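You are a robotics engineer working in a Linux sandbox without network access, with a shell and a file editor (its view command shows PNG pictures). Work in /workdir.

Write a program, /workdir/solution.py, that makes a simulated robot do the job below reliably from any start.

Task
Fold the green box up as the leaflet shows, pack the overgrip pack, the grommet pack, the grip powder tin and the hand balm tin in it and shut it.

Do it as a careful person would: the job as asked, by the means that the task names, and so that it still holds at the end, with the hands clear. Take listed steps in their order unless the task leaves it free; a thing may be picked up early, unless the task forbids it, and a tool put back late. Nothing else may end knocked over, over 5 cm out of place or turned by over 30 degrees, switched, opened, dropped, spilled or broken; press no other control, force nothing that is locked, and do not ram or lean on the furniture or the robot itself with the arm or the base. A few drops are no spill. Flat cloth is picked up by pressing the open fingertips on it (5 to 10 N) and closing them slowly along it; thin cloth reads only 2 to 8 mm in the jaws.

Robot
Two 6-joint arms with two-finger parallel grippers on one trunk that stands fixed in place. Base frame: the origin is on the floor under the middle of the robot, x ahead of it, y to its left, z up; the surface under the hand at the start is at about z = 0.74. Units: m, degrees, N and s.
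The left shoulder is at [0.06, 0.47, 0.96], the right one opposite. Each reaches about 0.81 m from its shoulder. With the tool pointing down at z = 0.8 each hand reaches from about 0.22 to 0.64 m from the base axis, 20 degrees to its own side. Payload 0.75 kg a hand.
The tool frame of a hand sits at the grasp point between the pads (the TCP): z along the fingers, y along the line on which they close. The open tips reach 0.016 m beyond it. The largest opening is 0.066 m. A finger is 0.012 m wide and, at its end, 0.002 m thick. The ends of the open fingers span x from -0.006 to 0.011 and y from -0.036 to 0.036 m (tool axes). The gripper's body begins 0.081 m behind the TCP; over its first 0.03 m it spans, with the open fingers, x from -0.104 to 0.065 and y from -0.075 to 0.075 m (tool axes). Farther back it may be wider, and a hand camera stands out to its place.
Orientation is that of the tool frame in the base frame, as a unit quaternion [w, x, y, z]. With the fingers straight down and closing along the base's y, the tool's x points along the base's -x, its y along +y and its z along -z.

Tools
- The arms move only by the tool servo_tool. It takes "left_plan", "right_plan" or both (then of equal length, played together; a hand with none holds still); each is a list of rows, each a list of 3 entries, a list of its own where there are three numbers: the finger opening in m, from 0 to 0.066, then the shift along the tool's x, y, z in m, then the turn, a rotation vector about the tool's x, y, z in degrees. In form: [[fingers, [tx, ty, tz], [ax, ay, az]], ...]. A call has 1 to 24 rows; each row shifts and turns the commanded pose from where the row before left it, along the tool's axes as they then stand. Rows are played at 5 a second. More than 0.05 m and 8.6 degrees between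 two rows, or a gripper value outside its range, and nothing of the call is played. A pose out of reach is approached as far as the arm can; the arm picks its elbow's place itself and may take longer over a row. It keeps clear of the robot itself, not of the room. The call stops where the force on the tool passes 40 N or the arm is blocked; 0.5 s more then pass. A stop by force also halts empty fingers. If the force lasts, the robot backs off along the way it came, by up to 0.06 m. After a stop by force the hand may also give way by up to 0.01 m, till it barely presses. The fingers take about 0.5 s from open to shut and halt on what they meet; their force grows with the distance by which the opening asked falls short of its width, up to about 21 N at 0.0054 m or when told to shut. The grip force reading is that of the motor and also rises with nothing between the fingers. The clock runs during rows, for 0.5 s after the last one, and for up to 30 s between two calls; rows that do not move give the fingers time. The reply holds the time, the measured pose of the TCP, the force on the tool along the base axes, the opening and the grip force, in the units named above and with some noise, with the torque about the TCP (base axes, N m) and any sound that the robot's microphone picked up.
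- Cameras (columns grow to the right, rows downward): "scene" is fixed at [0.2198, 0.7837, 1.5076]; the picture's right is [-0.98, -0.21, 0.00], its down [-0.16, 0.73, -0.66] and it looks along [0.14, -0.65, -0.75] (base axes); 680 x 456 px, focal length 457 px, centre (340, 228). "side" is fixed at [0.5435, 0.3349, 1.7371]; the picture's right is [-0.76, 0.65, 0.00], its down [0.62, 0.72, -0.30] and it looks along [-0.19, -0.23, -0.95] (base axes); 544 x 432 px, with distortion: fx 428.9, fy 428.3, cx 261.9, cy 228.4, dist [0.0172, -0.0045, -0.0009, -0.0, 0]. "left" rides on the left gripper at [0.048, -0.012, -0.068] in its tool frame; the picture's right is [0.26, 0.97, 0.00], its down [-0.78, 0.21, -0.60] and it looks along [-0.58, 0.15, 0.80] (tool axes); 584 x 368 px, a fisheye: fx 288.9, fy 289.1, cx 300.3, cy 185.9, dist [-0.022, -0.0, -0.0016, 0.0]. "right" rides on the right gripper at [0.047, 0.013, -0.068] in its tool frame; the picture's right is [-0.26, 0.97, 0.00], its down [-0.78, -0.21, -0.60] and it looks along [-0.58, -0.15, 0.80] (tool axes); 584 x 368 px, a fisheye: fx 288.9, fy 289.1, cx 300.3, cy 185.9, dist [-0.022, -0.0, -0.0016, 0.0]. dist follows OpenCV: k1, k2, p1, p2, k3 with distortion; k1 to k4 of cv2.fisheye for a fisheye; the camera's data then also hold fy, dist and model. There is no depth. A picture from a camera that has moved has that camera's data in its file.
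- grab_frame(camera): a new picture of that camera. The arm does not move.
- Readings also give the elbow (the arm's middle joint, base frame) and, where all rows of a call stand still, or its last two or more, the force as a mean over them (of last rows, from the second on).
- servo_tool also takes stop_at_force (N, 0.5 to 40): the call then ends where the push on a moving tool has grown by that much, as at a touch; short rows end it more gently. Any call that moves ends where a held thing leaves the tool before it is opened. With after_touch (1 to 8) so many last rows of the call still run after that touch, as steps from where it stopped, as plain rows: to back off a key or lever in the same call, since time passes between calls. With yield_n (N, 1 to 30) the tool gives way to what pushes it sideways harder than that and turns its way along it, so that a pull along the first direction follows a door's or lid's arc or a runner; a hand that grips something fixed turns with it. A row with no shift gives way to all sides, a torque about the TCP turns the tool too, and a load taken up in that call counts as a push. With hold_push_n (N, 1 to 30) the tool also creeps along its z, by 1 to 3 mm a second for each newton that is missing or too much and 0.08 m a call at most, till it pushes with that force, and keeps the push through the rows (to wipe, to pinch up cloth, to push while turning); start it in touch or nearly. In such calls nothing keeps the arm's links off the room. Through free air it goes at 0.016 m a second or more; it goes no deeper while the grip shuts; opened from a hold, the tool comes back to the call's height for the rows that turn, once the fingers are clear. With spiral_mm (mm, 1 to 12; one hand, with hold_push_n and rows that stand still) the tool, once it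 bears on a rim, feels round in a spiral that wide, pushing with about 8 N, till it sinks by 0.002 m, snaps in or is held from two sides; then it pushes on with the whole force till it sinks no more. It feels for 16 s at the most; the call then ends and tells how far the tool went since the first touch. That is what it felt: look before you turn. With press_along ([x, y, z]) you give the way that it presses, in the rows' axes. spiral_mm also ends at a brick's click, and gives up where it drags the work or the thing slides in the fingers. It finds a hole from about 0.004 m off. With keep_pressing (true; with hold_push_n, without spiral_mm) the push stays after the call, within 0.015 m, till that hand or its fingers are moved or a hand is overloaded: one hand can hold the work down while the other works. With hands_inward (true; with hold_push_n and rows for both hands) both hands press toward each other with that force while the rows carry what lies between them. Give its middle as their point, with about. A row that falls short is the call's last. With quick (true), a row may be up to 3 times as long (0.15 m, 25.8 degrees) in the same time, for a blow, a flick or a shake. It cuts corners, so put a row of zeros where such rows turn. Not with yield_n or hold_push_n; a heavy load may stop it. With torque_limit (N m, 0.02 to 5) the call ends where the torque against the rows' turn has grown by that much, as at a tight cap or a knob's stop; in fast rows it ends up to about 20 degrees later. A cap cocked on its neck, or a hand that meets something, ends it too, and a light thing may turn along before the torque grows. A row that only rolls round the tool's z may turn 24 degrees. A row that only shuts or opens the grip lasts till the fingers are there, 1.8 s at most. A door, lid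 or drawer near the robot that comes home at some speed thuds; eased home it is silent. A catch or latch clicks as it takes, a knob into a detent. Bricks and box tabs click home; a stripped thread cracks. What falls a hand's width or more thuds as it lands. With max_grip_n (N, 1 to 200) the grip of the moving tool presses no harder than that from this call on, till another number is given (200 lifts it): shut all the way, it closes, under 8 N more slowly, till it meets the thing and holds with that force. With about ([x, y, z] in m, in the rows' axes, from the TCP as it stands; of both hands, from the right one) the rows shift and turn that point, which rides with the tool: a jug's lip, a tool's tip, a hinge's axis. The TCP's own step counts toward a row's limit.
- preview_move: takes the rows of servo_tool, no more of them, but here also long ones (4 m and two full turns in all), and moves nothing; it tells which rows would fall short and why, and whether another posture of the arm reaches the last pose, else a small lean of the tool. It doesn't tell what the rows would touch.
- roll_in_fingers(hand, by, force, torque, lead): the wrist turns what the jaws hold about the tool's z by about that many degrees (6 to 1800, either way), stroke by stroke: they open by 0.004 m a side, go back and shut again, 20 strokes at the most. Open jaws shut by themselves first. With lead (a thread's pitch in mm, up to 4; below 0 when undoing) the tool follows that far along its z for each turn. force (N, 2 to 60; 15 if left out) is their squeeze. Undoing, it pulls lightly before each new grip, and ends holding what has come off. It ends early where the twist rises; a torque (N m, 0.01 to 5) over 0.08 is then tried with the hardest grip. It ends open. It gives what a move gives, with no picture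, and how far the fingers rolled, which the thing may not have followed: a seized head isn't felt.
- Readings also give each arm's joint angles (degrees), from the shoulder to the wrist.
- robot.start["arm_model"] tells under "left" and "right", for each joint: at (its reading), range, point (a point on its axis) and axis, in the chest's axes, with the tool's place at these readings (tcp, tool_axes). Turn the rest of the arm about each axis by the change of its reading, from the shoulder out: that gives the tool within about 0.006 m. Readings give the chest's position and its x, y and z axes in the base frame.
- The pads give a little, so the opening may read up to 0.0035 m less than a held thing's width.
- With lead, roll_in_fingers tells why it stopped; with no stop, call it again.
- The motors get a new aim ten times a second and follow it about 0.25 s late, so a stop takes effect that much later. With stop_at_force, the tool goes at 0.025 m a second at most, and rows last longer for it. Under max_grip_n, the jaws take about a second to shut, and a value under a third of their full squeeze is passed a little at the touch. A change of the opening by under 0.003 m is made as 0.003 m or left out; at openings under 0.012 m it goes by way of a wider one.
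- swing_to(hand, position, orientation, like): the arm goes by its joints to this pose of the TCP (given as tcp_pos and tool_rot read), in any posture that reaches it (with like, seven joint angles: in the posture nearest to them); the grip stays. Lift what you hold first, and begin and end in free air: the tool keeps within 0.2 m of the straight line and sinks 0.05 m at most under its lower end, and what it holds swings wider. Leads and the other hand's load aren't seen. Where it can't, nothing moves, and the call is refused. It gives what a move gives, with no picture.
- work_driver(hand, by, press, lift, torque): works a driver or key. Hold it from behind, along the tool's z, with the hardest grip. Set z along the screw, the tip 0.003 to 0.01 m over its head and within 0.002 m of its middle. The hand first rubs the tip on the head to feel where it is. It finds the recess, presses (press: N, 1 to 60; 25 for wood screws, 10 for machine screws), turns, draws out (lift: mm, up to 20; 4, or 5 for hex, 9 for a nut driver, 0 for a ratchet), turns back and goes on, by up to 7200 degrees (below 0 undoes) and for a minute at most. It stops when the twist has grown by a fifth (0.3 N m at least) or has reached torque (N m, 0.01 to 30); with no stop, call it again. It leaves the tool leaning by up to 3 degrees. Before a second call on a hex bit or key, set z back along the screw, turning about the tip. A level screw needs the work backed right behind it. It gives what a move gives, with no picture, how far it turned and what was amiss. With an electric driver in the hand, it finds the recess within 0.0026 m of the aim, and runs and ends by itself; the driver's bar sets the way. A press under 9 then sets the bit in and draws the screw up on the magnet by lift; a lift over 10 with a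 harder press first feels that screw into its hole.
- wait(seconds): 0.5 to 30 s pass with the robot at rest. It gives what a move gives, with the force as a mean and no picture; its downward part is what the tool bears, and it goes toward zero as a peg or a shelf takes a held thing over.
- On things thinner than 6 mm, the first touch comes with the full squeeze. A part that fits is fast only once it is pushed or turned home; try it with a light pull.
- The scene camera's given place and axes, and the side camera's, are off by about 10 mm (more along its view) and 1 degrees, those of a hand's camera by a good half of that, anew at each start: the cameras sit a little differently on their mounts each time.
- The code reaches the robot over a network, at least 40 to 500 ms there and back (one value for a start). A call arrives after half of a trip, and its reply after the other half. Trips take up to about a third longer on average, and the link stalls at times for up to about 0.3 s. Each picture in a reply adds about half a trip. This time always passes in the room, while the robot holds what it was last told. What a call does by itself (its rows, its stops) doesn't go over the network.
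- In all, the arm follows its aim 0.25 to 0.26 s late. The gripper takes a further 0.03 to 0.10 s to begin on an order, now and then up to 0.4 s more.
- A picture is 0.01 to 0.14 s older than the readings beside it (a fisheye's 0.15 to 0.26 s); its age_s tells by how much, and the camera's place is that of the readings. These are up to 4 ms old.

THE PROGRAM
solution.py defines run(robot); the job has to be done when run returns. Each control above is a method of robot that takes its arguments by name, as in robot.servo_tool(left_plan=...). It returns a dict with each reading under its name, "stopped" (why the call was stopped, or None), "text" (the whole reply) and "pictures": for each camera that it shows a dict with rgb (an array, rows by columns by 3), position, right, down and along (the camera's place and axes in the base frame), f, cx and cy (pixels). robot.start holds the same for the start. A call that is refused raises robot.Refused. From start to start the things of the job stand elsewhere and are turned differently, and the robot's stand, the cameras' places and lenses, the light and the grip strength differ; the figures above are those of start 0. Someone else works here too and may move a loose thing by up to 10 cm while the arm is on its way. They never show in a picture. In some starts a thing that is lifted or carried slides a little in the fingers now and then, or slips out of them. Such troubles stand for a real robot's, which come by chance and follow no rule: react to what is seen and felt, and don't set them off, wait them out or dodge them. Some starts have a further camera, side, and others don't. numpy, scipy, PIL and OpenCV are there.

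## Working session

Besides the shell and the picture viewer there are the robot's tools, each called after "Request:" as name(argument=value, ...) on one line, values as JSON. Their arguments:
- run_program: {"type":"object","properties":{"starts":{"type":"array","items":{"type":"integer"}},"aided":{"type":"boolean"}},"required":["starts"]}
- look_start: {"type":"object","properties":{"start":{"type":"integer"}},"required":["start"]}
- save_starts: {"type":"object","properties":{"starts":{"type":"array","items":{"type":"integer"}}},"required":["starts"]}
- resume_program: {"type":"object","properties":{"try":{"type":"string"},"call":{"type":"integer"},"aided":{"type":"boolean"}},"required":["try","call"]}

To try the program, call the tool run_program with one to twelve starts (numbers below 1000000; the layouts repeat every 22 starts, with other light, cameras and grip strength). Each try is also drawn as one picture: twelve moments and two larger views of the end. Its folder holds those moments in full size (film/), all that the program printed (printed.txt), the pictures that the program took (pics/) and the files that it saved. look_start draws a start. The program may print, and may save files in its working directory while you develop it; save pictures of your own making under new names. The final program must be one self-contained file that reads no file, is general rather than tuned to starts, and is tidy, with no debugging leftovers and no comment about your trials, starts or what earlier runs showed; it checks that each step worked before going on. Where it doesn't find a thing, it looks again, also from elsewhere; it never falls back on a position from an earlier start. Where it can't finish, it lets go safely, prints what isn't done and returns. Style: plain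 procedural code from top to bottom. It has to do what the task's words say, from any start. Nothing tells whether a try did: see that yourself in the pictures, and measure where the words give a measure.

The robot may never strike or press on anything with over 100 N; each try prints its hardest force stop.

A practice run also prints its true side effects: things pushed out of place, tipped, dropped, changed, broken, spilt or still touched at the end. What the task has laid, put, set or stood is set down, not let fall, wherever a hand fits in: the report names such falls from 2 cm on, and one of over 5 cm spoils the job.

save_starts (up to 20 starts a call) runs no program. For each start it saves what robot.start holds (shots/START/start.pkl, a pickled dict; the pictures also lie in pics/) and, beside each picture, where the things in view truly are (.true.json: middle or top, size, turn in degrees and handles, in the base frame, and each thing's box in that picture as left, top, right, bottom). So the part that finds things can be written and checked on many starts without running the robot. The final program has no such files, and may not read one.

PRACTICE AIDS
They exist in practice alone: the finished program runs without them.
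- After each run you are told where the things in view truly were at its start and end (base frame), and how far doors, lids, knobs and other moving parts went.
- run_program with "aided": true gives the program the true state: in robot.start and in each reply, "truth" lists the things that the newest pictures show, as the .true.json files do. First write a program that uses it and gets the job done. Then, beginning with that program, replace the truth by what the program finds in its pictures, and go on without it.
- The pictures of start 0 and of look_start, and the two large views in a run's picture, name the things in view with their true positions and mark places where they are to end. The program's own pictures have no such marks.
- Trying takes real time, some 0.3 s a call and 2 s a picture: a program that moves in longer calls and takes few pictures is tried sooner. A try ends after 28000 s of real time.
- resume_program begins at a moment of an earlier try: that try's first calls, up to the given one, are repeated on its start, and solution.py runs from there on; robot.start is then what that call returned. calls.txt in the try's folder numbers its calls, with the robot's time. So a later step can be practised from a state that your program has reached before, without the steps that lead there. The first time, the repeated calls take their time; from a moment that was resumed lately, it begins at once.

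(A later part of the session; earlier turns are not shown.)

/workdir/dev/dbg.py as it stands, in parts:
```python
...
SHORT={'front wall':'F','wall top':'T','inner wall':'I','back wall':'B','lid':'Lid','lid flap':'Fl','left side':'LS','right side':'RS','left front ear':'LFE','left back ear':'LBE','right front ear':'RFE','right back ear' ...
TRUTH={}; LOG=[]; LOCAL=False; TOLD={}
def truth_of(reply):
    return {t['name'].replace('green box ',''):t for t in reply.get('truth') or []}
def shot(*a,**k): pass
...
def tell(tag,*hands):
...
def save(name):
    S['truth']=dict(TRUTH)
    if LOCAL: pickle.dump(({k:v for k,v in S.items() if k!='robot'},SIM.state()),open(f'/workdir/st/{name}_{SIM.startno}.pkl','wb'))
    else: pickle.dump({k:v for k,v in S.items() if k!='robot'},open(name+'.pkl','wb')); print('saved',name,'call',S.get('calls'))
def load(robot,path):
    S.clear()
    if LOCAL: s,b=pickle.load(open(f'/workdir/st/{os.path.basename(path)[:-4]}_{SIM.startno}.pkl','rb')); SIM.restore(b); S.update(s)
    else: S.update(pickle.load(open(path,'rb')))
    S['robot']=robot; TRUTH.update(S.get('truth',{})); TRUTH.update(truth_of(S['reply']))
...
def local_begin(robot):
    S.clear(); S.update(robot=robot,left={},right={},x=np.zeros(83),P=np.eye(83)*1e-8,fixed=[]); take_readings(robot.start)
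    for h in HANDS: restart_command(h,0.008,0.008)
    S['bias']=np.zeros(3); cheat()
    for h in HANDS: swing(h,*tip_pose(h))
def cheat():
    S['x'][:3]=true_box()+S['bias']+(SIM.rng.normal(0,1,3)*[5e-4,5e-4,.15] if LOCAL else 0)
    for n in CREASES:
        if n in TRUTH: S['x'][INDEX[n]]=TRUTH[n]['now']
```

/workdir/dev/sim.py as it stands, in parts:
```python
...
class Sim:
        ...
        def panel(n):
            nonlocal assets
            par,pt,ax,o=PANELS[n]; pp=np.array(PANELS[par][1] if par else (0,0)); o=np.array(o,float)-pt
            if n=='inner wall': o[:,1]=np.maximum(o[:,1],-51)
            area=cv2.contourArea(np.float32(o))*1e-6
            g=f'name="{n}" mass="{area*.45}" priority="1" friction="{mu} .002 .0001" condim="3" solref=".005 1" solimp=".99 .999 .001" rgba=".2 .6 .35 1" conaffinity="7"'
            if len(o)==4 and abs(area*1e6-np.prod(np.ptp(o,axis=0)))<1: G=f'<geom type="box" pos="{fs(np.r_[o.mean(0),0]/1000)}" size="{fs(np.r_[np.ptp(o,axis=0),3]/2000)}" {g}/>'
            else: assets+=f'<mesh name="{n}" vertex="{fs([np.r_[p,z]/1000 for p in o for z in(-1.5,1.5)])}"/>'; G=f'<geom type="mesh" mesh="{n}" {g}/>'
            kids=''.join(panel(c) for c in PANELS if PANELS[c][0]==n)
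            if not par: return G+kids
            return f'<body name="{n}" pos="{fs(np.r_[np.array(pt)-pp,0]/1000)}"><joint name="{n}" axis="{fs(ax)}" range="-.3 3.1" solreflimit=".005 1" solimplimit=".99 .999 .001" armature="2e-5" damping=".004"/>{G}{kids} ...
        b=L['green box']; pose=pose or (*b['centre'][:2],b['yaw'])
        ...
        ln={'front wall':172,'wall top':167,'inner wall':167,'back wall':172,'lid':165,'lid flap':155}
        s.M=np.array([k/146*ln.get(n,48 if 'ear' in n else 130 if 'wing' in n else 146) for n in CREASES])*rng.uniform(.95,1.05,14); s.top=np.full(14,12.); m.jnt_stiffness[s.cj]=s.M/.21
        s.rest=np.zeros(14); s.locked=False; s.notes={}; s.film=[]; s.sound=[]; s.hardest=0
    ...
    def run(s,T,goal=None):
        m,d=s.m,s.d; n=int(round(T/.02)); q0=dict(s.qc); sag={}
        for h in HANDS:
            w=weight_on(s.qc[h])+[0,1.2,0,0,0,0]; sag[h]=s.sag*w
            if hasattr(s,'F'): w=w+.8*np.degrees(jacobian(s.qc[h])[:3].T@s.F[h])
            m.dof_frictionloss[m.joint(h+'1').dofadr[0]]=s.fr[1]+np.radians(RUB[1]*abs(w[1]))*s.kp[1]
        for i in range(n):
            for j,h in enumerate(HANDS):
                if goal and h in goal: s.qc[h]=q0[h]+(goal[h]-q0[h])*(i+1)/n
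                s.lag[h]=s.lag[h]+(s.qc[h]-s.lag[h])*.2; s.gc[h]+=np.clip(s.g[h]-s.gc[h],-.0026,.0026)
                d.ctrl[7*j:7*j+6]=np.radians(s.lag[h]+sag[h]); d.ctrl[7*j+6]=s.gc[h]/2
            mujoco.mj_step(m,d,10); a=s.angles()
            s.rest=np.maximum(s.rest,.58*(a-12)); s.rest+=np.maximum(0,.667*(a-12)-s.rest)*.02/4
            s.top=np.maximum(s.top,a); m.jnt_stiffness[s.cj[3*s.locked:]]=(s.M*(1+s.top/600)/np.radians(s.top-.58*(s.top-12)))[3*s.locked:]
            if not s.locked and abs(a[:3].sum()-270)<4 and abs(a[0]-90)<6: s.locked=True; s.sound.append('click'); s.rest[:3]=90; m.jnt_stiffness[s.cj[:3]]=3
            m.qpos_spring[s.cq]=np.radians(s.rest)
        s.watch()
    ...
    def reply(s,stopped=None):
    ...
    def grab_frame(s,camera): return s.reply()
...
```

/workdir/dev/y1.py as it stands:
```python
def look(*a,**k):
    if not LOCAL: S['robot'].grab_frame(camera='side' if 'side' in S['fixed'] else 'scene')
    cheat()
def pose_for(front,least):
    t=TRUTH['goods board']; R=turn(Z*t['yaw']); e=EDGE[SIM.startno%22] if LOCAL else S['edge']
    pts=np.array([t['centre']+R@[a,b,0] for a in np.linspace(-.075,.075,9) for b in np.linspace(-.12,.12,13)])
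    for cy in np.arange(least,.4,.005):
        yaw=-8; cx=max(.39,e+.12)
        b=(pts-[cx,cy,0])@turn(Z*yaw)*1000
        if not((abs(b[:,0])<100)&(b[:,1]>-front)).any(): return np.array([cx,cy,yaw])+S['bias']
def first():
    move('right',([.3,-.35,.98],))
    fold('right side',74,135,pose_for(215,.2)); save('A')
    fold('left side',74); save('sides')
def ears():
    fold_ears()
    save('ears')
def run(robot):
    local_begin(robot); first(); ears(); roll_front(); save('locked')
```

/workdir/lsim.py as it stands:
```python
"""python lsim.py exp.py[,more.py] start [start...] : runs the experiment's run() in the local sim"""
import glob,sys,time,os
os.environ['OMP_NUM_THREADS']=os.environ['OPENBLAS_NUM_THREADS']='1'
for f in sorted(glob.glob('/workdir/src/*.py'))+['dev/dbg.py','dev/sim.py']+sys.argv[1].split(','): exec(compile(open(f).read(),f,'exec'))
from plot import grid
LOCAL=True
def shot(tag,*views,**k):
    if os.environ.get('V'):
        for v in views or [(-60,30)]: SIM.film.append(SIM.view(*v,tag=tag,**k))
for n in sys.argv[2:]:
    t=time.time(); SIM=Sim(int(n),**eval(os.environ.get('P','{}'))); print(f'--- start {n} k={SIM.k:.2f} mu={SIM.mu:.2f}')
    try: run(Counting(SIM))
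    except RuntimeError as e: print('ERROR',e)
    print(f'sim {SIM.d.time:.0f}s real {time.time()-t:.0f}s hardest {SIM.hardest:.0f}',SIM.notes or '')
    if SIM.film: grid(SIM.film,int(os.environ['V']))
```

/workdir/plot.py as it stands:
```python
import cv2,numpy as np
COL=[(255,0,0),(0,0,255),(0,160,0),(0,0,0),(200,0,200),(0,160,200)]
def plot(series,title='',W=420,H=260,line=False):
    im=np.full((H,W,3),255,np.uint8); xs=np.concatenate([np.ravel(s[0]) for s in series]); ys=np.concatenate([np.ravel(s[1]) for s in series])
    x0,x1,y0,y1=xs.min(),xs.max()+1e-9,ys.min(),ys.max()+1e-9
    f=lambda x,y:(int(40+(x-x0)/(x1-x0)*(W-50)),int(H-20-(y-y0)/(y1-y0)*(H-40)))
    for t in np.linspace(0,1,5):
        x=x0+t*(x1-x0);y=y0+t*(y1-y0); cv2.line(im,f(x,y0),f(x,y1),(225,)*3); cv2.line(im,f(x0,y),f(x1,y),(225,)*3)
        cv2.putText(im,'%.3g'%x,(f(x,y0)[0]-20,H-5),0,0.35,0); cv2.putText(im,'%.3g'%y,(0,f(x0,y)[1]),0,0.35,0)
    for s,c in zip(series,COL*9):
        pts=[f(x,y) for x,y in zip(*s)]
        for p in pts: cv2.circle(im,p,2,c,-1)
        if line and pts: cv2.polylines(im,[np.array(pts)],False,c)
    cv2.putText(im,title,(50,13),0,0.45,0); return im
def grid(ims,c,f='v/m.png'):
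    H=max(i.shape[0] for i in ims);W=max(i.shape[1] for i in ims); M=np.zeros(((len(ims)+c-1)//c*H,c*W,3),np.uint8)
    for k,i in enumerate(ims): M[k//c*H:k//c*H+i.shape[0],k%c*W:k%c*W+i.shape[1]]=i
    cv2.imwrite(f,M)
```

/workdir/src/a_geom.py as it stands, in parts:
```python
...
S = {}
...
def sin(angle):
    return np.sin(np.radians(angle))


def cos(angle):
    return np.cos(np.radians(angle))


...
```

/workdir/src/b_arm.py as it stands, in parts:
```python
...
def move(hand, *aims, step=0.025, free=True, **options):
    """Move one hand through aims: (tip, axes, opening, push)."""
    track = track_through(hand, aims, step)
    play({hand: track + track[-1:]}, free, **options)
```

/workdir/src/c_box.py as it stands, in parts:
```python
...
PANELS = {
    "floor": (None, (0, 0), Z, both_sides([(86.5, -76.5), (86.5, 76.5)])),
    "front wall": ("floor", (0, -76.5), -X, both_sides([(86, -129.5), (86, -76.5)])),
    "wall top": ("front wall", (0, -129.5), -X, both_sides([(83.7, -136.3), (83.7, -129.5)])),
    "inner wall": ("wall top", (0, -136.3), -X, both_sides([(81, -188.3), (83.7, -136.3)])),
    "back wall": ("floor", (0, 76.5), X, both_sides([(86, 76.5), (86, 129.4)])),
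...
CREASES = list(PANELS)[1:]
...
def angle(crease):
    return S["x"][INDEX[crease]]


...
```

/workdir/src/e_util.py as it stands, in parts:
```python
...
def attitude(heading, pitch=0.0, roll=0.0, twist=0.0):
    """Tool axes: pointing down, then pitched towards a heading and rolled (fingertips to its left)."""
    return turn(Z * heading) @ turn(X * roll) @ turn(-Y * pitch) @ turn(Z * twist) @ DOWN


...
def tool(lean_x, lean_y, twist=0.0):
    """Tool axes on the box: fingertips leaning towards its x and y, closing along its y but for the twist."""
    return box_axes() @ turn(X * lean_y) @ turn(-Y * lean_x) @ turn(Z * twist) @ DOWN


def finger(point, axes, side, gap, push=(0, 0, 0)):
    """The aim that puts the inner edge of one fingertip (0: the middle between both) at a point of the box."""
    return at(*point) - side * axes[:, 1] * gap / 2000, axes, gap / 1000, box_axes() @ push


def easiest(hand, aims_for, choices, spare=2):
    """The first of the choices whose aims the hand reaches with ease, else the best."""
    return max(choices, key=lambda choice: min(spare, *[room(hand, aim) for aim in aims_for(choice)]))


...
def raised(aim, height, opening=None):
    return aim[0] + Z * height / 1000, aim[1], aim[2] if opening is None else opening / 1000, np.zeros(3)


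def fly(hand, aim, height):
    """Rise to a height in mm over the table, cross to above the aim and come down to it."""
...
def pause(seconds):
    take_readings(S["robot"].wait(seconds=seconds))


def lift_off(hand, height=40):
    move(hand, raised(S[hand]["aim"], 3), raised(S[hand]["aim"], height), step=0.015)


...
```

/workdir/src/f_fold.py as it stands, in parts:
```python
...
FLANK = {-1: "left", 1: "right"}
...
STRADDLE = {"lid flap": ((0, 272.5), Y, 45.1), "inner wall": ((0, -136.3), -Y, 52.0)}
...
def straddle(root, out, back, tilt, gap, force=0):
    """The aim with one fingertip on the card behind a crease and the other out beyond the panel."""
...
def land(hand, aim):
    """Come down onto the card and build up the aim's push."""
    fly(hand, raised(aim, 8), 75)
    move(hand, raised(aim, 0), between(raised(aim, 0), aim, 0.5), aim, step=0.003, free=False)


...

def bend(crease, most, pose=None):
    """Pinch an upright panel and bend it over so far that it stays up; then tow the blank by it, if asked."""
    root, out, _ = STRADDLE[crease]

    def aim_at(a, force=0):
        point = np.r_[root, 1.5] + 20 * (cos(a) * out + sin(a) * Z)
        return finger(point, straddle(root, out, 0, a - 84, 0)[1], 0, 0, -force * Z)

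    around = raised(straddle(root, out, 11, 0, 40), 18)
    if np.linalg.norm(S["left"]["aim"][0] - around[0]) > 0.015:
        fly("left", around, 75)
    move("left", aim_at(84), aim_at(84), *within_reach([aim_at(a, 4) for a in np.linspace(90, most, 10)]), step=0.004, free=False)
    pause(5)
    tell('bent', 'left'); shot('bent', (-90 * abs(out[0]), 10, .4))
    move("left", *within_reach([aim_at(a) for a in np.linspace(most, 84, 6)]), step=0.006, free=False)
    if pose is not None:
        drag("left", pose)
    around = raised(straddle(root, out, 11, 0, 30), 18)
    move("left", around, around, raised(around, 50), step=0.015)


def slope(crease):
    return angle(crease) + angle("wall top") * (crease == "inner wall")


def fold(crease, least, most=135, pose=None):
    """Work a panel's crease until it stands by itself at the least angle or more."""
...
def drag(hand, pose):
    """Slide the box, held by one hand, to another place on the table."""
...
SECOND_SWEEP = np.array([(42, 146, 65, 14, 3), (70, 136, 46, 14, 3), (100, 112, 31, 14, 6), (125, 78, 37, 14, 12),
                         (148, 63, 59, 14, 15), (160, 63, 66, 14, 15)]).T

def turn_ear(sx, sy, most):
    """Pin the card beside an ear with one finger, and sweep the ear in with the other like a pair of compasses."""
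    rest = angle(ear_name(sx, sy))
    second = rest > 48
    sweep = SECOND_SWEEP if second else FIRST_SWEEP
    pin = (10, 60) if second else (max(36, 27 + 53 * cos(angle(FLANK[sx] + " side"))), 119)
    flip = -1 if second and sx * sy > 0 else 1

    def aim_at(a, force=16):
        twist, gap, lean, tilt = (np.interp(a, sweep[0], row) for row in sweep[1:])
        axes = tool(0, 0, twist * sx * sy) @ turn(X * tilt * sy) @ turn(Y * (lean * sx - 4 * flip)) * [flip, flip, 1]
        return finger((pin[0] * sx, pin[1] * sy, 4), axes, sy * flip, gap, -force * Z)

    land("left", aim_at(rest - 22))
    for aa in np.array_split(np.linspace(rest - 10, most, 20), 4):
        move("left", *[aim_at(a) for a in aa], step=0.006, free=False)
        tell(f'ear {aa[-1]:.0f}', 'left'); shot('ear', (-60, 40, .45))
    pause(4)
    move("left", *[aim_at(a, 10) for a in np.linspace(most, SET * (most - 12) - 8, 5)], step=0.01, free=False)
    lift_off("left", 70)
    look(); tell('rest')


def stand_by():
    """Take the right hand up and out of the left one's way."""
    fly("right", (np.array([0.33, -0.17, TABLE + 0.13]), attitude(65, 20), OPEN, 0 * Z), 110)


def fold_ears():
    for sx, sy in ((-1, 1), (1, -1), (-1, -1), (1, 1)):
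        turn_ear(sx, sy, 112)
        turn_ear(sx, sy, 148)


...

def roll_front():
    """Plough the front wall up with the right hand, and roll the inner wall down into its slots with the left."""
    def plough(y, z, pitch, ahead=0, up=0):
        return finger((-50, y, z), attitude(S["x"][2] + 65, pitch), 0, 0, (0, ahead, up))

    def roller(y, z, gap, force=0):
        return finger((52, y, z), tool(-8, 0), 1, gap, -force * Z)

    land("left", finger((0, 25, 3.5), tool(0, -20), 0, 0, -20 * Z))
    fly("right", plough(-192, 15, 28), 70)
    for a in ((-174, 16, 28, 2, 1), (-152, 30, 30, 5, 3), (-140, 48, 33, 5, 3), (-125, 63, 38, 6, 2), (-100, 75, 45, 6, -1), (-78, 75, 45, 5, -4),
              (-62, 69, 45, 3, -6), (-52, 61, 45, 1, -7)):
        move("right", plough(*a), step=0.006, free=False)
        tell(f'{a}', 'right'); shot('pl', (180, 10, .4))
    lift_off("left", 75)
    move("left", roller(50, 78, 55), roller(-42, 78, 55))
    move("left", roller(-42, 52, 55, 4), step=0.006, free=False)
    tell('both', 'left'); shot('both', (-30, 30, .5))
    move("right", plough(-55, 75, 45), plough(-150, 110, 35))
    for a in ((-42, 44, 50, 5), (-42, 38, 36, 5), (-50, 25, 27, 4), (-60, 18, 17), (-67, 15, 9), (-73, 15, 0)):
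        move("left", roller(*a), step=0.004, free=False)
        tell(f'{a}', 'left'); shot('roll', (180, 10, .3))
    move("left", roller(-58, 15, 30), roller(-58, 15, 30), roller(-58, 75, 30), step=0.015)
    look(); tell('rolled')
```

```bash
cd /workdir && sed -i 's/np.linspace(most, SET \* (most - 12) - 8, 5)\], step=0.01/np.linspace(most, SET * (most - 12) - 8, 10)], step=0.006/' src/f_fold.py && cat > dev/y3.py <<'E'
def setmu(mu):
    for n in PANELS: SIM.m.geom_friction[SIM.m.geom(n).id,0]=mu
def run(robot):
    load(robot,'ears2.pkl'); setmu(.5); SIM.M[1]=SIM.M[2]*1.12
    fold('inner wall',32,0); save('inner'); roll_front(); stand_by(); save('locked')
E
python lsim.py dev/y1.py,dev/y3.py 0 1 | cut -c1-190
```

```text
--- start 0 k=0.17 mu=0.41
[362] rocked: T=10 I=38 LS=81 RS=77 LFE=86 LBE=86 RFE=85 RBE=85 x=373 y=192 yaw=-8 |l miss -1,-3,-0 g55/1 |F/L1:21 I/L-1:9  
[367] rest: T=-0 I=16  
[379] rocked: T=11 I=53 y=193 |l miss -1,-3,-0 g52/4 |F/L1:22 I/L-1:6  
[384] rest: T=-0 I=25  
[396] upright: T=12 I=62 y=195 |l miss -2,-4,-0 g19/1 |F/L1:18 I/L-1:4  
[399] rest: T=0 I=31 y=202  
[410] upright: T=11 I=63 y=204 |l miss -0,-2,-0 g19/2 |F/L1:19 I/L-1:4  
[414] rest: T=0 I=33 y=210  
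[427] (-174, 16, 28, 2, 1): T=5 I=49 |r miss 2,-0,3 g-2/15 |floor/L1:23 floor/L-1:5 I/R1:5  
[429] (-152, 30, 30, 5, 3): F=10 T=11 I=64 |r miss 2,4,8 g-2/15 |floor/L1:23 floor/L-1:5 I/R1:4  
[431] (-140, 48, 33, 5, 3): F=31 T=7 I=51 |r miss 3,5,11 g-2/15 |floor/L1:23 floor/L-1:5 I/R1:4  
[433] (-125, 63, 38, 6, 2): F=45 T=5 I=46 |r miss 1,3,8 g-2/15 |floor/L1:21 floor/L-1:3 I/R1:3  
[435] (-100, 75, 45, 6, -1): F=60 I=49 |r miss -0,2,3 g-2/15 |floor/L1:22 floor/L-1:4 I/R1:3  
[437] (-78, 75, 45, 5, -4): F=74 T=8 I=53 |r miss 0,2,3 g-2/15 |floor/L1:22 floor/L-1:4 I/R1:6  
[438] (-62, 69, 45, 3, -6): F=84 T=10 I=61 LFE=89 RFE=88 |r miss 0,2,4 g-2/16 |floor/L1:22 floor/L-1:4 I/R1:7 I/R-1:2  
[440] (-52, 61, 45, 1, -7): F=92 T=12 I=70 LFE=99 RFE=96 |r miss 0,3,5 g-2/16 |floor/L1:22 floor/L-1:4 I/R1:7 I/R-1:5 F/LFE:2 F/RFE:2 I/RFE:22  
[447] both: T=8 I=82 LFE=96 RFE=95 |l miss -0,-1,10 g56/3 |I/L1:27 I/R1:4 I/R-1:4 F/LFE:1 F/RFE:2 I/RFE:151  
[450] STOP: LFE=94 x=374 force 
ERROR force
sim 450s real 11s hardest 40 
--- start 1 k=0.16 mu=0.53
[364] rocked: I=6 LS=81 RS=81 LFE=86 LBE=87 RFE=85 RBE=85 x=385 y=204 yaw=-8 |l miss -2,0,-2 g53/7 |F/L1:19  
[369] rest:   
[383] rocked: y=206 |l miss -2,0,-2 g53/7 |F/L1:22  
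[388] rest:   
[402] rocked: T=11 I=47 |l miss -1,-1,-1 g54/2 |F/L1:17 I/L-1:6  
[407] rest: T=-0 I=22 y=208  
[418] rocked: T=27 I=50 |l miss -0,2,-2 g49/6 |F/L1:23 I/L-1:4  
[423] rest: T=9 I=24  
[436] (-174, 16, 28, 2, 1): T=15 I=35 |r miss 2,0,3 g-2/16 |floor/L1:19 floor/L-1:1 I/R1:4  
[438] (-152, 30, 30, 5, 3): F=7 T=24 I=49 |r miss 2,4,9 g-2/15 |floor/L1:19 floor/L-1:1 I/R1:4  
[440] (-140, 48, 33, 5, 3): F=25 T=21 I=41 |r miss 2,5,9 g-2/15 |floor/L1:19 floor/L-1:1 I/R1:3  
[442] (-125, 63, 38, 6, 2): F=41 T=18 I=36 |r miss 1,3,7 g-2/15 |floor/L1:19 floor/L-1:1 I/R1:3  
[444] (-100, 75, 45, 6, -1): F=56 T=20 I=40 |r miss 1,2,3 g-2/15 |floor/L1:19 floor/L-1:1 I/R1:4  
[445] (-78, 75, 45, 5, -4): F=70 T=23 I=43 |r miss 1,1,4 g-2/15 |floor/L1:19 floor/L-1:1 I/R1:7  
[447] (-62, 69, 45, 3, -6): F=81 T=27 I=50 LFE=88 RFE=88 |r miss 1,2,5 g-2/16 |floor/L1:19 floor/L-1:1 I/R1:7 I/R-1:2  
[449] (-52, 61, 45, 1, -7): F=88 T=43 I=51 LFE=92 RFE=92 |r miss 1,2,5 g-2/16 |floor/L1:19 floor/L-1:1 I/R1:4 I/R-1:5 I/RFE:1  
[455] both: F=86 T=48 I=60 LS=83 RS=83 LFE=89 RFE=89 |l miss -1,-1,0 g55/0 |I/L1:3 I/R1:1 I/R-1:4 F/LFE:1 LFE/T:1 RFE/T:1 I/LFE:3 I/RFE:4  
[459] (-42, 44, 50, 5): T=54 I=66 LS=86 RS=86 |l miss -1,-1,0 g49/0 |I/L1:6  
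[461] (-42, 38, 36, 5): F=90 T=48 I=77 LFE=94 RFE=94 x=384 y=205 |l miss -1,-3,1 g37/3 |I/L1:7 F/L-1:4 LFE/T:5 RFE/T:5 I/LFE:7 I/RFE:7  
[463] (-50, 25, 27, 4): F=89 T=47 I=99 LFE=90 RFE=90 y=207 |l miss -1,-4,6 g28/5 |I/L1:11 F/L-1:6 LFE/T:19 RFE/T:17 I/LFE:25 I/RFE:20  
[464] (-60, 18, 17): I=109 |l miss 0,-2,11 g22/18 |I/L1:22 F/L-1:18 F/LFE:2 F/RFE:2 LFE/T:83 RFE/T:71 I/LFE:85 I/RFE:74  
[466] (-67, 15, 9): I=111 x=385 y=204 |l miss 3,-0,13 g21/21 |I/L1:27 F/L-1:20 F/LFE:3 F/RFE:3 LFE/T:110 RFE/T:96 I/LFE:122 I/RFE:102  
[467] (-73, 15, 0):  |l miss 3,1,13 g21/21 |I/L1:27 F/L-1:19 F/LFE:3 F/RFE:3 LFE/T:112 RFE/T:99 I/LFE:125 I/RFE:105  
[469] rolled: T=45 I=103 B=1 Lid=1 y=195 tilt=10  
sim 472s real 13s hardest 29 
```

```bash
cd /workdir && python - <<'E'
s=open('src/f_fold.py').read()
a=s.index("def bend"); b=s.index('def slope')
s=s[:a]+'''def bend(crease, most, pose=None):
    """Pinch an upright panel and bend it over so far that it stays up; then tow the blank by it, if asked."""
    root, out, length = STRADDLE[crease]

    def aim_at(a, force=0, tilt=48):
        point = np.r_[root, 1.5] + (length - 14) * (cos(a) * out + sin(a) * Z)
        return finger(point, straddle(root, out, 0, min(tilt, a - 84), 0)[1], 0, 0, -force * Z)

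    tilt = easiest("left", lambda tilt: [aim_at(most, 15, tilt)], (48, 43, 38, 33, 28))
    around = raised(straddle(root, out, 11, 0, 40), length - 16)
    if np.linalg.norm(S["left"]["aim"][0] - around[0]) > 0.03:
        fly("left", around, 75)
    move("left", around, aim_at(84), aim_at(84), aim_at(84),
         *[aim_at(a, np.interp(a, (90, 130, 150), (3, 6, 18)), tilt) for a in np.linspace(90, most, 10)], step=0.004, free=False)
    pause(5)
    tell('bent', 'left'); shot('bent', (-90 * abs(out[0]), 10, .4))
    move("left", *[aim_at(a, 0, tilt) for a in np.linspace(most, 84, 6)], step=0.006, free=False)
    if pose is not None:
        drag("left", pose)
    around = raised(straddle(root, out, 11, 0, 30), length - 16)
    move("left", around, around, raised(around, 35), step=0.015)


'''+s[b:]
open('src/f_fold.py','w').write(s)
E
cat > dev/r2.py <<'E'
def look():
    for c in S['fixed']+['left']: S['robot'].grab_frame(camera=c)
    cheat()
def run(robot):
    load(robot,'/workdir/runs/036_start0/sides.pkl')
    bend('right side',156); look(); tell('rest'); bend('left side',156,np.array([.37,.2,-8])); look(); tell('rest'); save('sides')
    turn_ear(-1,-1,112); turn_ear(-1,-1,148); turn_ear(1,-1,112); turn_ear(1,-1,148); save('ears')
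E
./mk dev/y1.py dev/x1.py dev/r2.py
```

```text
(no output)
```

Request:
resume_program(try="036_start0", call=116, aided=true)

```text
start 0: the program ran to its end; ended at 372 s after 74 calls; force stops 2, the hardest at 40 N; side effects: none; picture: runs/039_start0/film.png
truly, at the start (base frame, m): green box middle [0.35, 0.233, 0.741], turned -27.0 degrees; overgrip pack middle [0.346, -0.09, 0.758], turned -2.0 degrees; green box inside top [0.35, 0.234, 0.743], turned -27.0 degrees; grommet pack middle [0.426, -0.092, 0.758], turned -2.0 degrees; grip powder tin middle [0.342, -0.195, 0.758], turned -2.0 degrees; hand balm tin middle [0.422, -0.197, 0.758], turned -2.0 degrees; goods board middle [0.383, -0.146, 0.746], turned -2.0 degrees; green box front wall middle [0.303, 0.141, 0.741], turned to -0.0 degrees (shut 90.0, open 0.0); green box wall top middle [0.289, 0.114, 0.741], turned to -0.0 degrees (shut 90.0, open 0.0); green box right front ear middle [0.404, 0.09, 0.741], turned to -0.0 degrees (shut 90.0, open 0.0); green box inner wall middle [0.276, 0.088, 0.741], turned to -0.0 degrees (shut 90.0, open 0.0); green box right side middle [0.451, 0.182, 0.741], turned to -0.0 degrees (shut 90.0, open 0.0); green box left front ear middle [0.202, 0.193, 0.741], turned to -0.0 degrees (shut 90.0, open 0.0); green box left side middle [0.249, 0.284, 0.741], turned to -0.0 degrees (shut 90.0, open 0.0); box leaflet middle [0.64, 0.123, 0.873], turned -102.0 degrees; green box back wall middle [0.396, 0.325, 0.741], turned to -0.0 degrees (shut 90.0, open 0.0)
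truly, at the end (base frame, m): green box middle [0.373, 0.204, 0.742], turned -9.0 degrees; overgrip pack middle [0.346, -0.09, 0.758], turned -2.0 degrees; green box inside top [0.373, 0.205, 0.743], turned -9.0 degrees; grommet pack middle [0.426, -0.092, 0.758], turned -2.0 degrees; grip powder tin middle [0.342, -0.195, 0.758], turned -2.0 degrees; hand balm tin middle [0.422, -0.197, 0.758], turned -2.0 degrees; green box right front ear middle [0.429, 0.117, 0.776], turned to 82.8 degrees (shut 90.0, open 0.0); green box front wall middle [0.357, 0.102, 0.742], turned to 0.0 degrees (shut 90.0, open 0.0); green box left front ear middle [0.297, 0.138, 0.775], turned to 83.4 degrees (shut 90.0, open 0.0); green box wall top middle [0.353, 0.072, 0.742], turned to 0.3 degrees (shut 90.0, open 0.0); green box inner wall middle [0.348, 0.043, 0.742], turned to -0.0 degrees (shut 90.0, open 0.0); green box right side middle [0.468, 0.189, 0.767], turned to 70.0 degrees (shut 90.0, open 0.0); green box left side middle [0.281, 0.218, 0.767], turned to 74.8 degrees (shut 90.0, open 0.0); green box back wall middle [0.389, 0.306, 0.742], turned to -0.0 degrees (shut 90.0, open 0.0); green box right back ear middle [0.485, 0.29, 0.766], turned to -2.9 degrees (shut 90.0, open 0.0); green box left back ear middle [0.29, 0.32, 0.765], turned to -13.1 degrees (shut 90.0, open 0.0)
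truly, parts that move: green box front wall turns from 90 (shut) to 0 (open) degrees: -0 at the start, -0.1 to 0.9 on the way, 0 at the end; green box wall top turns from 90 (shut) to 0 (open) degrees: -0 at the start, -0 to 0.3 on the way, 0.3 at the end; green box right front ear turns from 90 (shut) to 0 (open) degrees: -0 at the start, -15.6 to 142.5 on the way, 82.8 at the end; green box inner wall turns from 90 (shut) to 0 (open) degrees: -0 at the start, -0 to -0 on the way, -0 at the end; green box right side turns from 90 (shut) to 0 (open) degrees: -0 at the start, -0 to 143.7 on the way, 70 at the end; green box left front ear turns from 90 (shut) to 0 (open) degrees: -0 at the start, -29.7 to 143.7 on the way, 83.4 at the end; green box left side turns from 90 (shut) to 0 (open) degrees: -0 at the start, -0 to 149 on the way, 74.8 at the end; green box back wall turns from 90 (shut) to 0 (open) degrees: -0 at the start, -0.3 to 0.4 on the way, -0 at the end
[232] bent: LS=80 RS=144 RFE=-16 RBE=-16 x=390 y=201 yaw=-7 |l miss 3,3,6 g4/21 F 5,2,20  
[238] rest: RS=85 RFE=-3 RBE=-3 x=396 y=198  
[254] bent: LS=149 LFE=-30 LBE=-30 |l miss -1,-1,4 g4/20 F -9,4,24  
[262] rest: LS=88 LFE=-13 LBE=-13 x=368 y=202 yaw=-9  
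saved sides call 137
[275] ear 6: LFE=3 |l miss -2,1,2 g47/0 F -13,16,22  
[277] ear 41: LFE=43 |l miss -2,1,2 g20/0 F 4,-10,15  
[280] ear 76: LS=92 LFE=79 |l miss -0,-1,1 g23/0 F 8,-14,10  
[282] ear 112: LFE=102 |l miss -1,-2,1 g36/1 F 7,-13,9  
[292] rest: LS=84 LFE=59 y=204  
[302] ear 70: LFE=71 |l miss 0,2,1 g45/0 F 4,-5,13  
[304] ear 96: LFE=98 |l miss 1,2,1 g35/0 F -0,1,15  
[306] ear 122: LS=80 LFE=123 |l miss 4,3,1 g35/0 F -2,6,17  
[308] ear 148: LS=73 LFE=144 |l miss 5,2,1 g59/0 F 12,-8,7  
[319] rest: LS=75 LFE=84  
[327] ear 14: RFE=20 y=202 |l miss 0,1,2 g41/0 F 15,-13,12  
[330] ear 46: RFE=51 x=370 |l miss -0,1,2 g18/1 F -9,8,19  
[332] ear 79: RS=90 RFE=83 |l miss -3,-1,1 g24/0 F 8,-11,14  
[334] ear 112: RS=92 RFE=100 |l miss -3,-1,1 g35/0 F 8,-8,13  
[344] rest: RS=81 RFE=57 y=204  
[354] ear 68: RFE=73 |l miss -1,3,1 g47/0 F 5,-5,10  
[356] ear 95: RFE=100 |l miss -2,4,1 g34/0 F 1,-1,13  
[358] ear 121: RS=78 RFE=122 y=202 |l miss -3,4,1 g35/1 F -14,15,21  
[360] ear 148: RS=64 RFE=142 x=372 |l miss -4,2,1 g58/0 F -13,11,21  
[371] rest: RS=70 RFE=83 y=204  
saved ears call 190
```

```bash
cd /workdir
python - <<'E'
s=open('dev/sim.py').read()
s=s.replace("""            s.rest=np.maximum(s.rest,.58*(a-12)); s.rest+=np.maximum(0,.667*(a-12)-s.rest)*.02/4
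            s.top=np.maximum(s.top,a); m.jnt_stiffness[s.cj[3*s.locked:]]=(s.M*(1+s.top/600)/np.radians(s.top-.58*(s.top-12)))[3*s.locked:]
""","""            s.rest=np.maximum(s.rest,.53*(a-15)); s.rest+=np.maximum(0,.625*(a-15)-s.rest)*.02/4
            s.top=np.maximum(s.top,a); m.jnt_stiffness[s.cj[3*s.locked:]]=(s.M*np.interp(s.top,(15,30),(1.02,.9))/np.radians(s.top-.53*(s.top-15)))[3*s.locked:]
""")
s=s.replace("*rng.uniform(.95,1.05,14); s.top=np.full(14,12.); m.jnt_stiffness[s.cj]=s.M/.21","*rng.uniform(.95,1.05,14)*1.1; s.top=np.full(14,15.); m.jnt_stiffness[s.cj]=s.M/.26; m.dof_frictionloss[m.jnt_dofadr[s.cj]]=s.M*.1")
s=s.replace('range="-.3 3.1"','solreffriction=".004 1" solimpfriction=".999 .9999 .001" range="-.6 3.1"')
s=s.replace("""            if n=='inner wall': o[:,1]""","""            if 'ear' in n: o[(abs(o[:,0])<90)&(abs(o[:,1])<1),0]*=91.3/89.5
            if n=='inner wall': o[:,1]""")
open('dev/sim.py','w').write(s)

s=open('src/f_fold.py').read()
a=s.index("def roll_front")
s=s[:a]+'''def plough(y, z, pitch, ahead=0, up=0):
    return finger((-50, y, z), attitude(S["x"][2] + 65, pitch), 0, 0, (0, ahead, up))


def raise_front():
    """Pin the floor, and plough the front wall up with the right hand until the inner wall lies level under it."""
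    land("left", finger((0, 25, 3.5), tool(0, -20), 0, 0, -20 * Z))
    fly("right", plough(-192, 15, 28), 70)
    for a in ((-174, 16, 28, 2, 1), (-152, 27, 30, 4, 2), (-140, 43, 33, 4, 2), (-125, 57, 38, 5, 1), (-100, 71, 45, 5, -1), (-78, 73, 45, 4, -4),
              (-63, 68, 45, 2, -6), (-53, 61, 45, 0, -8)):
        move("right", plough(*a), step=0.006, free=False)
        tell(f'{a}', 'right'); shot('pl', (180, 10, .4))


def roll_inner():
    """Take over from the right hand, and roll the inner wall down into its slots."""
    def roller(y, z, gap, force=0):
        return finger((52, y, z), tool(-8, 0), 1, gap, -force * Z)

    lift_off("left", 75)
    move("left", roller(50, 78, 40), roller(-60, 78, 40))
    move("left", roller(-60, 57, 40, 8), step=0.006, free=False)
    tell('both', 'left'); shot('both', (-30, 30, .5))
    move("right", plough(-55, 75, 45), plough(-150, 110, 35))
    for a in ((-59, 53, 30, 12), (-60, 48, 22, 12), (-63, 43, 16, 11), (-66, 38, 11, 10), (-67, 28, 9, 10), (-67, 15, 9, 5), (-73, 15, 0)):
        move("left", roller(*a), step=0.002, free=False)
        tell(f'{a}', 'left'); shot('roll', (180, 10, .3))
    move("left", roller(-58, 15, 30), roller(-58, 15, 30), roller(-58, 75, 30), step=0.015)
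    look(); tell('rolled')
'''
open('src/f_fold.py','w').write(s)
E
cat > dev/y4.py <<'E'
def place(pose,**tops):
    """put the blank at a pose with creases folded to given max angles and released"""
    inv={v:k for k,v in SHORT.items()}; d=SIM.d; a=SIM.m.joint('box').qposadr[0]
    d.qpos[a:a+7]=[pose[0],pose[1],.7415,cos(pose[2]/2),0,0,sin(pose[2]/2)]
    for k,t in tops.items():
        for n in ({'S':['LS','RS'],'FE':['LFE','RFE'],'BE':['LBE','RBE'],'W':['LW','RW']}.get(k,[k])):
            i=CREASES.index(inv[n]); SIM.top[i]=t; SIM.rest[i]=.605*(t-15); d.qpos[SIM.cq[i]]=np.radians(SIM.rest[i]+(t-SIM.rest[i])/9)
    SIM.run(.3); TRUTH.update(truth_of(SIM.reply())); cheat()
def run(robot):
    local_begin(robot); move('right',([.3,-.35,.98],))
    p=pose_for(215,.2); p[0]=.37
    place(p,**eval(os.environ.get('C','dict(S=145,FE=150,BE=150,I=70,T=15)'))); tell('placed')
    raise_front(); roll_inner(); stand_by(); save('locked')
E
P="dict(mu=.5)" python lsim.py dev/y1.py,dev/y4.py 0 1 | cut -c1-190
```

```text
--- start 0 k=0.17 mu=0.50
[8] placed: I=29 LS=70 RS=70 LFE=70 LBE=70 RFE=70 RBE=70 x=371 y=199 yaw=-8  
[22] (-174, 16, 28, 2, 1): T=5 I=51 LFE=73 LBE=73 RFE=73 RBE=73 |r miss 2,1,3 g-2/15 |floor/L1:26 floor/L-1:1 I/R1:5  
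[24] (-152, 27, 30, 4, 2): F=5 T=11 I=68 |r miss 2,4,6 g-2/15 |floor/L1:26 floor/L-1:1 I/R1:4  
[26] (-140, 43, 33, 4, 2): F=18 I=63 |r miss 2,1,5 g-2/15 |floor/L1:26 floor/L-1:1 I/R1:4  
[27] (-125, 57, 38, 5, 1): F=36 T=10 I=59 |r miss 2,1,6 g-2/15 |floor/L1:26 floor/L-1:1 I/R1:3  
[29] (-100, 71, 45, 5, -1): F=55 LFE=75 RFE=75 |r miss 2,0,2 g-2/15 |floor/L1:26 floor/L-1:1 I/R1:4  
[31] (-78, 73, 45, 4, -4): F=72 LFE=83 RFE=83 |r miss 2,0,3 g-2/15 |floor/L1:26 floor/L-1:1 I/R1:6  
[33] (-63, 68, 45, 2, -6): F=84 T=11 I=65 LFE=95 RFE=95 |r miss 2,2,4 g-2/16 |floor/L1:26 floor/L-1:1 I/R1:7 I/R-1:3 I/LFE:4 I/RFE:4  
[34] (-53, 61, 45, 0, -8): F=95 I=63 LS=72 RS=72 LFE=112 RFE=112 |r miss 2,4,8 g-2/16 |floor/L1:26 floor/L-1:1 I/R1:8 I/R-1:6 I/LFE:10 I/RFE:7  
[41] both: I=65 LS=74 LFE=114 RFE=115 |l miss -1,0,7 g41/2 |I/L1:26 I/R1:7 I/R-1:5 I/LFE:19 I/RFE:19  
[45] (-59, 53, 30, 12): F=94 T=13 I=68 LS=75 RS=75 LFE=111 RFE=113 |l miss -1,-4,11 g30/0 |I/L1:23 I/LFE:6 I/RFE:5  
[47] STOP: F=90 I=71 LFE=106 RFE=109 force 
ERROR force
sim 47s real 5s hardest 42 
--- start 1 k=0.16 mu=0.50
[8] placed: I=29 LS=70 RS=70 LFE=70 LBE=69 RFE=70 RBE=69 x=370 y=199 yaw=-8  
[22] (-174, 16, 28, 2, 1): I=31 LFE=73 LBE=73 RFE=73 RBE=73 y=201 |r miss 1,-10,-3 g-2/14 |floor/L1:24 floor/L-1:7 I/R1:28  
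[24] (-152, 27, 30, 4, 2): F=4 T=9 I=65 x=372 |r miss 2,4,6 g-2/15 |floor/L1:23 floor/L-1:5 I/R1:4  
[26] (-140, 43, 33, 4, 2): F=15 I=63 |r miss -0,2,5 g-2/15 |floor/L1:22 floor/L-1:4 I/R1:3  
[27] (-125, 57, 38, 5, 1): F=30 |r miss 0,3,4 g-2/15 |floor/L1:22 floor/L-1:4 I/R1:4  
[29] (-100, 71, 45, 5, -1): F=50 |r miss 0,1,2 g-2/15 |floor/L1:22 floor/L-1:4 I/R1:3  
[31] (-78, 73, 45, 4, -4): F=67 I=64 LFE=80 RFE=80 |r miss 0,2,3 g-2/15 |floor/L1:22 floor/L-1:4 I/R1:7  
[33] (-63, 68, 45, 2, -6): F=78 T=13 I=72 LFE=92 RFE=92 |r miss 0,2,4 g-2/16 |floor/L1:21 floor/L-1:3 I/R1:7 I/R-1:3 I/LFE:3 I/RFE:3  
[34] (-53, 61, 45, 0, -8): F=89 I=71 LS=72 RS=72 LFE=110 RFE=110 |r miss 0,5,9 g-2/16 |floor/L1:21 floor/L-1:3 I/R1:8 I/R-1:6 I/LFE:7 I/RFE:6  
[41] both: RFE=112 |l miss -2,-0,6 g41/2 |I/L1:24 I/R1:7 I/R-1:6 I/LFE:26 I/RFE:9  
[45] (-59, 53, 30, 12): F=86 I=73 LFE=105 RFE=105 |l miss -2,-7,11 g30/0 |I/L1:24 I/LFE:9 I/RFE:2  
[47] STOP: F=80 I=75 LFE=97 RFE=97 force 
ERROR force
sim 47s real 5s hardest 41 
```

```bash
cd /workdir && python - <<'E'
s=open('dev/y4.py').read()
s=s.replace("    place(p,**eval(","    for _ in range(2): place(p,**eval(")
open('dev/y4.py','w').write(s)
s=open('src/f_fold.py').read()
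s=s.replace("""attitude(S["x"][2] + 65, pitch), 0, 0""","""attitude(S["x"][2] + 68, pitch, 0, 18), 0, 0""")
s=s.replace("plough(-192, 15, 28)","plough(-192, 15, 35)").replace("(-174, 16, 28, 2, 1), (-152, 27, 30, 4, 2), (-140, 43, 33, 4, 2), (-125, 57, 38, 5, 1)","(-172, 16, 35, 2, 1), (-152, 27, 38, 4, 2), (-140, 43, 40, 4, 2), (-125, 57, 42, 5, 1)")
open('src/f_fold.py','w').write(s)
E
P="dict(mu=.5)" python lsim.py dev/y1.py,dev/y4.py 0 1 | cut -c1-190
```

```text
--- start 0 k=0.17 mu=0.50
[8] placed: I=29 LS=70 RS=70 LFE=70 LBE=70 RFE=70 RBE=70 x=371 y=199 yaw=-8  
[8] placed: T=1 I=37 LS=86 RS=86 LFE=89 LBE=89 RFE=89 RBE=89  
[22] (-172, 16, 35, 2, 1): T=4 I=46 |r miss 1,1,3 g-2/16 |floor/L1:23 floor/L-1:4 I/R1:3  
[24] (-152, 27, 38, 4, 2): F=7 T=8 I=59 |r miss 1,2,5 g-2/16 |floor/L1:23 floor/L-1:4 I/R1:3  
[26] (-140, 43, 40, 4, 2): F=20 T=10 |r miss 1,1,4 g-2/16 |floor/L1:23 floor/L-1:5 I/R1:4  
[28] (-125, 57, 42, 5, 1): F=39 T=8 I=55 |r miss 1,3,7 g-2/16 |floor/L1:23 floor/L-1:5 I/R1:3  
[30] (-100, 71, 45, 5, -1): F=57 I=57 |r miss 1,1,2 g-2/15 |floor/L1:23 floor/L-1:5 I/R1:3  
[31] (-78, 73, 45, 4, -4): F=73 |r miss 1,0,2 g-2/15 |floor/L1:23 floor/L-1:4 I/R1:6  
[33] (-63, 68, 45, 2, -6): F=85 T=11 I=64 |r miss 1,2,3 g-2/15 |floor/L1:22 floor/L-1:4 I/R1:8 I/R-1:1  
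[35] (-53, 61, 45, 0, -8): F=90 T=20 I=75 LFE=91 RFE=91 |r miss 1,0,2 g-2/16 |floor/L1:22 floor/L-1:4 I/R1:8 I/R-1:2  
[42] both: F=88 T=38 I=83 |l miss -2,-1,-3 g40/0 |I/L1:7 I/R1:3  
[46] (-59, 53, 30, 12): F=85 T=46 LS=87 RS=87 LFE=89 RFE=89 |l miss -2,3,-6 g30/1 |I/L1:9 I/LFE:2 I/RFE:2  
[47] (-60, 48, 22, 12): F=87 I=96 |l miss -2,1,-5 g22/5 |I/L1:8 F/L-1:5  
[49] (-63, 43, 16, 11): F=89 I=111 x=369 y=200 |l miss -2,1,-3 g17/6 |I/L1:9 F/L-1:7  
[50] (-66, 38, 11, 10): T=48 I=118 |l miss -2,1,-2 g14/7 |I/L1:9 F/L-1:8 RFE/T:1 I/LFE:1 I/RFE:1  
[53] (-67, 28, 9, 10): T=53 I=123 |l miss -2,0,-4 g11/7 |I/L1:8 F/L-1:8 F/LFE:2 LFE/T:6 RFE/T:6 I/LFE:11 I/RFE:6  
[55] (-67, 15, 9, 5): T=90 I=90 LS=90 RS=90 y=203 |l miss -3,1,-3 g10/2 |I/L1:3 F/L-1:2 LFE/T:1 RFE/T:1  [['click']]
[56] (-73, 15, 0): x=370 y=199 |l miss 0,-0,-0 g9/24 |I/L1:24 F/L-1:24 LFE/T:1 RFE/T:1 I/LFE:5 I/RFE:5  
[58] rolled:   
sim 61s real 6s hardest 28 
--- start 1 k=0.16 mu=0.50
[8] placed: I=29 LS=70 RS=70 LFE=70 LBE=69 RFE=70 RBE=69 x=370 y=199 yaw=-8  
[8] placed: T=1 I=37 LS=86 RS=86 LFE=89 LBE=89 RFE=89 RBE=89  
[22] (-172, 16, 35, 2, 1): T=3 I=45 |r miss -0,1,2 g-2/16 |floor/L1:22 floor/L-1:4 I/R1:3  
[24] (-152, 27, 38, 4, 2): F=7 T=8 I=59 |r miss 0,3,5 g-2/16 |floor/L1:22 floor/L-1:4 I/R1:3  
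[26] (-140, 43, 40, 4, 2): F=19 |r miss 0,1,3 g-2/16 |floor/L1:22 floor/L-1:4 I/R1:4  
[28] (-125, 57, 42, 5, 1): F=36 I=57 |r miss 0,2,5 g-2/16 |floor/L1:22 floor/L-1:4 I/R1:3  
[30] (-100, 71, 45, 5, -1): F=57 |r miss 0,1,1 g-2/16 |floor/L1:22 floor/L-1:4 I/R1:3  
[31] (-78, 73, 45, 4, -4): F=72 I=59 |r miss 0,0,2 g-2/15 |floor/L1:22 floor/L-1:4 I/R1:6  
[33] (-63, 68, 45, 2, -6): F=87 T=10 I=63 |r miss 0,3,5 g-2/15 |floor/L1:22 floor/L-1:4 I/R1:8 I/R-1:1  
[35] (-53, 61, 45, 0, -8): F=90 T=28 I=76 LFE=91 RFE=91 |r miss 0,1,1 g-2/16 |floor/L1:22 floor/L-1:4 I/R1:7 I/R-1:3 F/LFE:1 F/RFE:1  
[42] both: F=89 T=40 I=78 |l miss -3,1,-3 g40/0 |I/L1:5 I/R1:5 I/R-1:1  
[46] (-59, 53, 30, 12): F=85 T=47 LFE=89 RFE=89 |l miss -2,1,-4 g30/0 |I/L1:10 I/LFE:1 I/RFE:2  
[47] (-60, 48, 22, 12): I=91 LS=88 RS=88 |l miss -2,1,-3 g22/6 |I/L1:9 F/L-1:6  
[49] (-63, 43, 16, 11): F=90 T=48 I=107 |l miss -2,1,-3 g17/6 |I/L1:10 F/L-1:7 LFE/T:1 RFE/T:1  
[50] (-66, 38, 11, 10): I=117 |l miss -1,1,-2 g14/7 |I/L1:10 F/L-1:8 LFE/T:2 RFE/T:3 I/LFE:2 I/RFE:3  
[53] (-67, 28, 9, 10): T=53 I=122 |l miss -1,-0,-2 g11/8 |I/L1:8 F/L-1:10 LFE/T:7 RFE/T:9 I/LFE:7 I/RFE:9  
[55] (-67, 15, 9, 5): T=90 I=90 LS=90 RS=90 y=203 |l miss -3,1,-4 g9/2 |I/L1:3 F/L-1:2 RFE/T:1  [['click']]
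[56] (-73, 15, 0): y=199 |l miss -1,-1,-1 g9/21 |I/L1:21 F/L-1:21 F/RFE:1 RFE/T:1 I/LFE:4 I/RFE:4  
[58] rolled:   
sim 61s real 6s hardest 26 
```

```bash
cd /workdir && python - <<'E'
s=open('src/f_fold.py').read()
s=s.replace("(148, 63, 59, 14, 15), (160, 63, 66, 14, 15)]).T","(145, 63, 58, 14, 18), (156, 56, 66, 14, 20)]).T")
s=s.replace("pin = (10, 60) if second else (max(36, 27 + 53 * cos(angle(FLANK[sx] + \" side\"))), 119)","pin = (11, 60) if second else (max(38, 27 + 53 * cos(angle(FLANK[sx] + \" side\")) - rest), 119)")
s=s.replace("turn_ear(sx, sy, 148)","turn_ear(sx, sy, 156)")
s=s.replace("def stand_by","""def square_side(sx):
    \"\"\"Draw a side back upright after the ears have pushed it out.\"\"\"
    root, out, _ = STRADDLE[FLANK[sx] + " side"]
    land("left", straddle(root, out, 25, 0, 62, 14))
    move("left", *[straddle(root, out, 25, 0, gap, 14) for gap in (17, 17, 17, 36)], step=0.003, free=False)
    lift_off("left", 70)
    look(); tell('squared')


def stand_by""")
open('src/f_fold.py','w').write(s)
E
cat > dev/r2.py <<'E'
def look():
    for c in S['fixed']+['left']: S['robot'].grab_frame(camera=c)
    cheat()
def run(robot):
    load(robot,'/workdir/runs/039_start0/ears.pkl')
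    turn_ear(-1,-1,156); turn_ear(1,-1,156)
    for sx in(-1,1): turn_ear(sx,1,112); turn_ear(sx,1,156)
    square_side(-1); square_side(1); save('ears')
    fold('inner wall',34,0); save('inner'); raise_front(); save('roof'); roll_inner(); stand_by(); save('locked')
E
./mk dev/y1.py dev/x1.py dev/r2.py; tail -1 runs/039_start0/calls.txt
```

```text
190 371.5 s grab_frame
```

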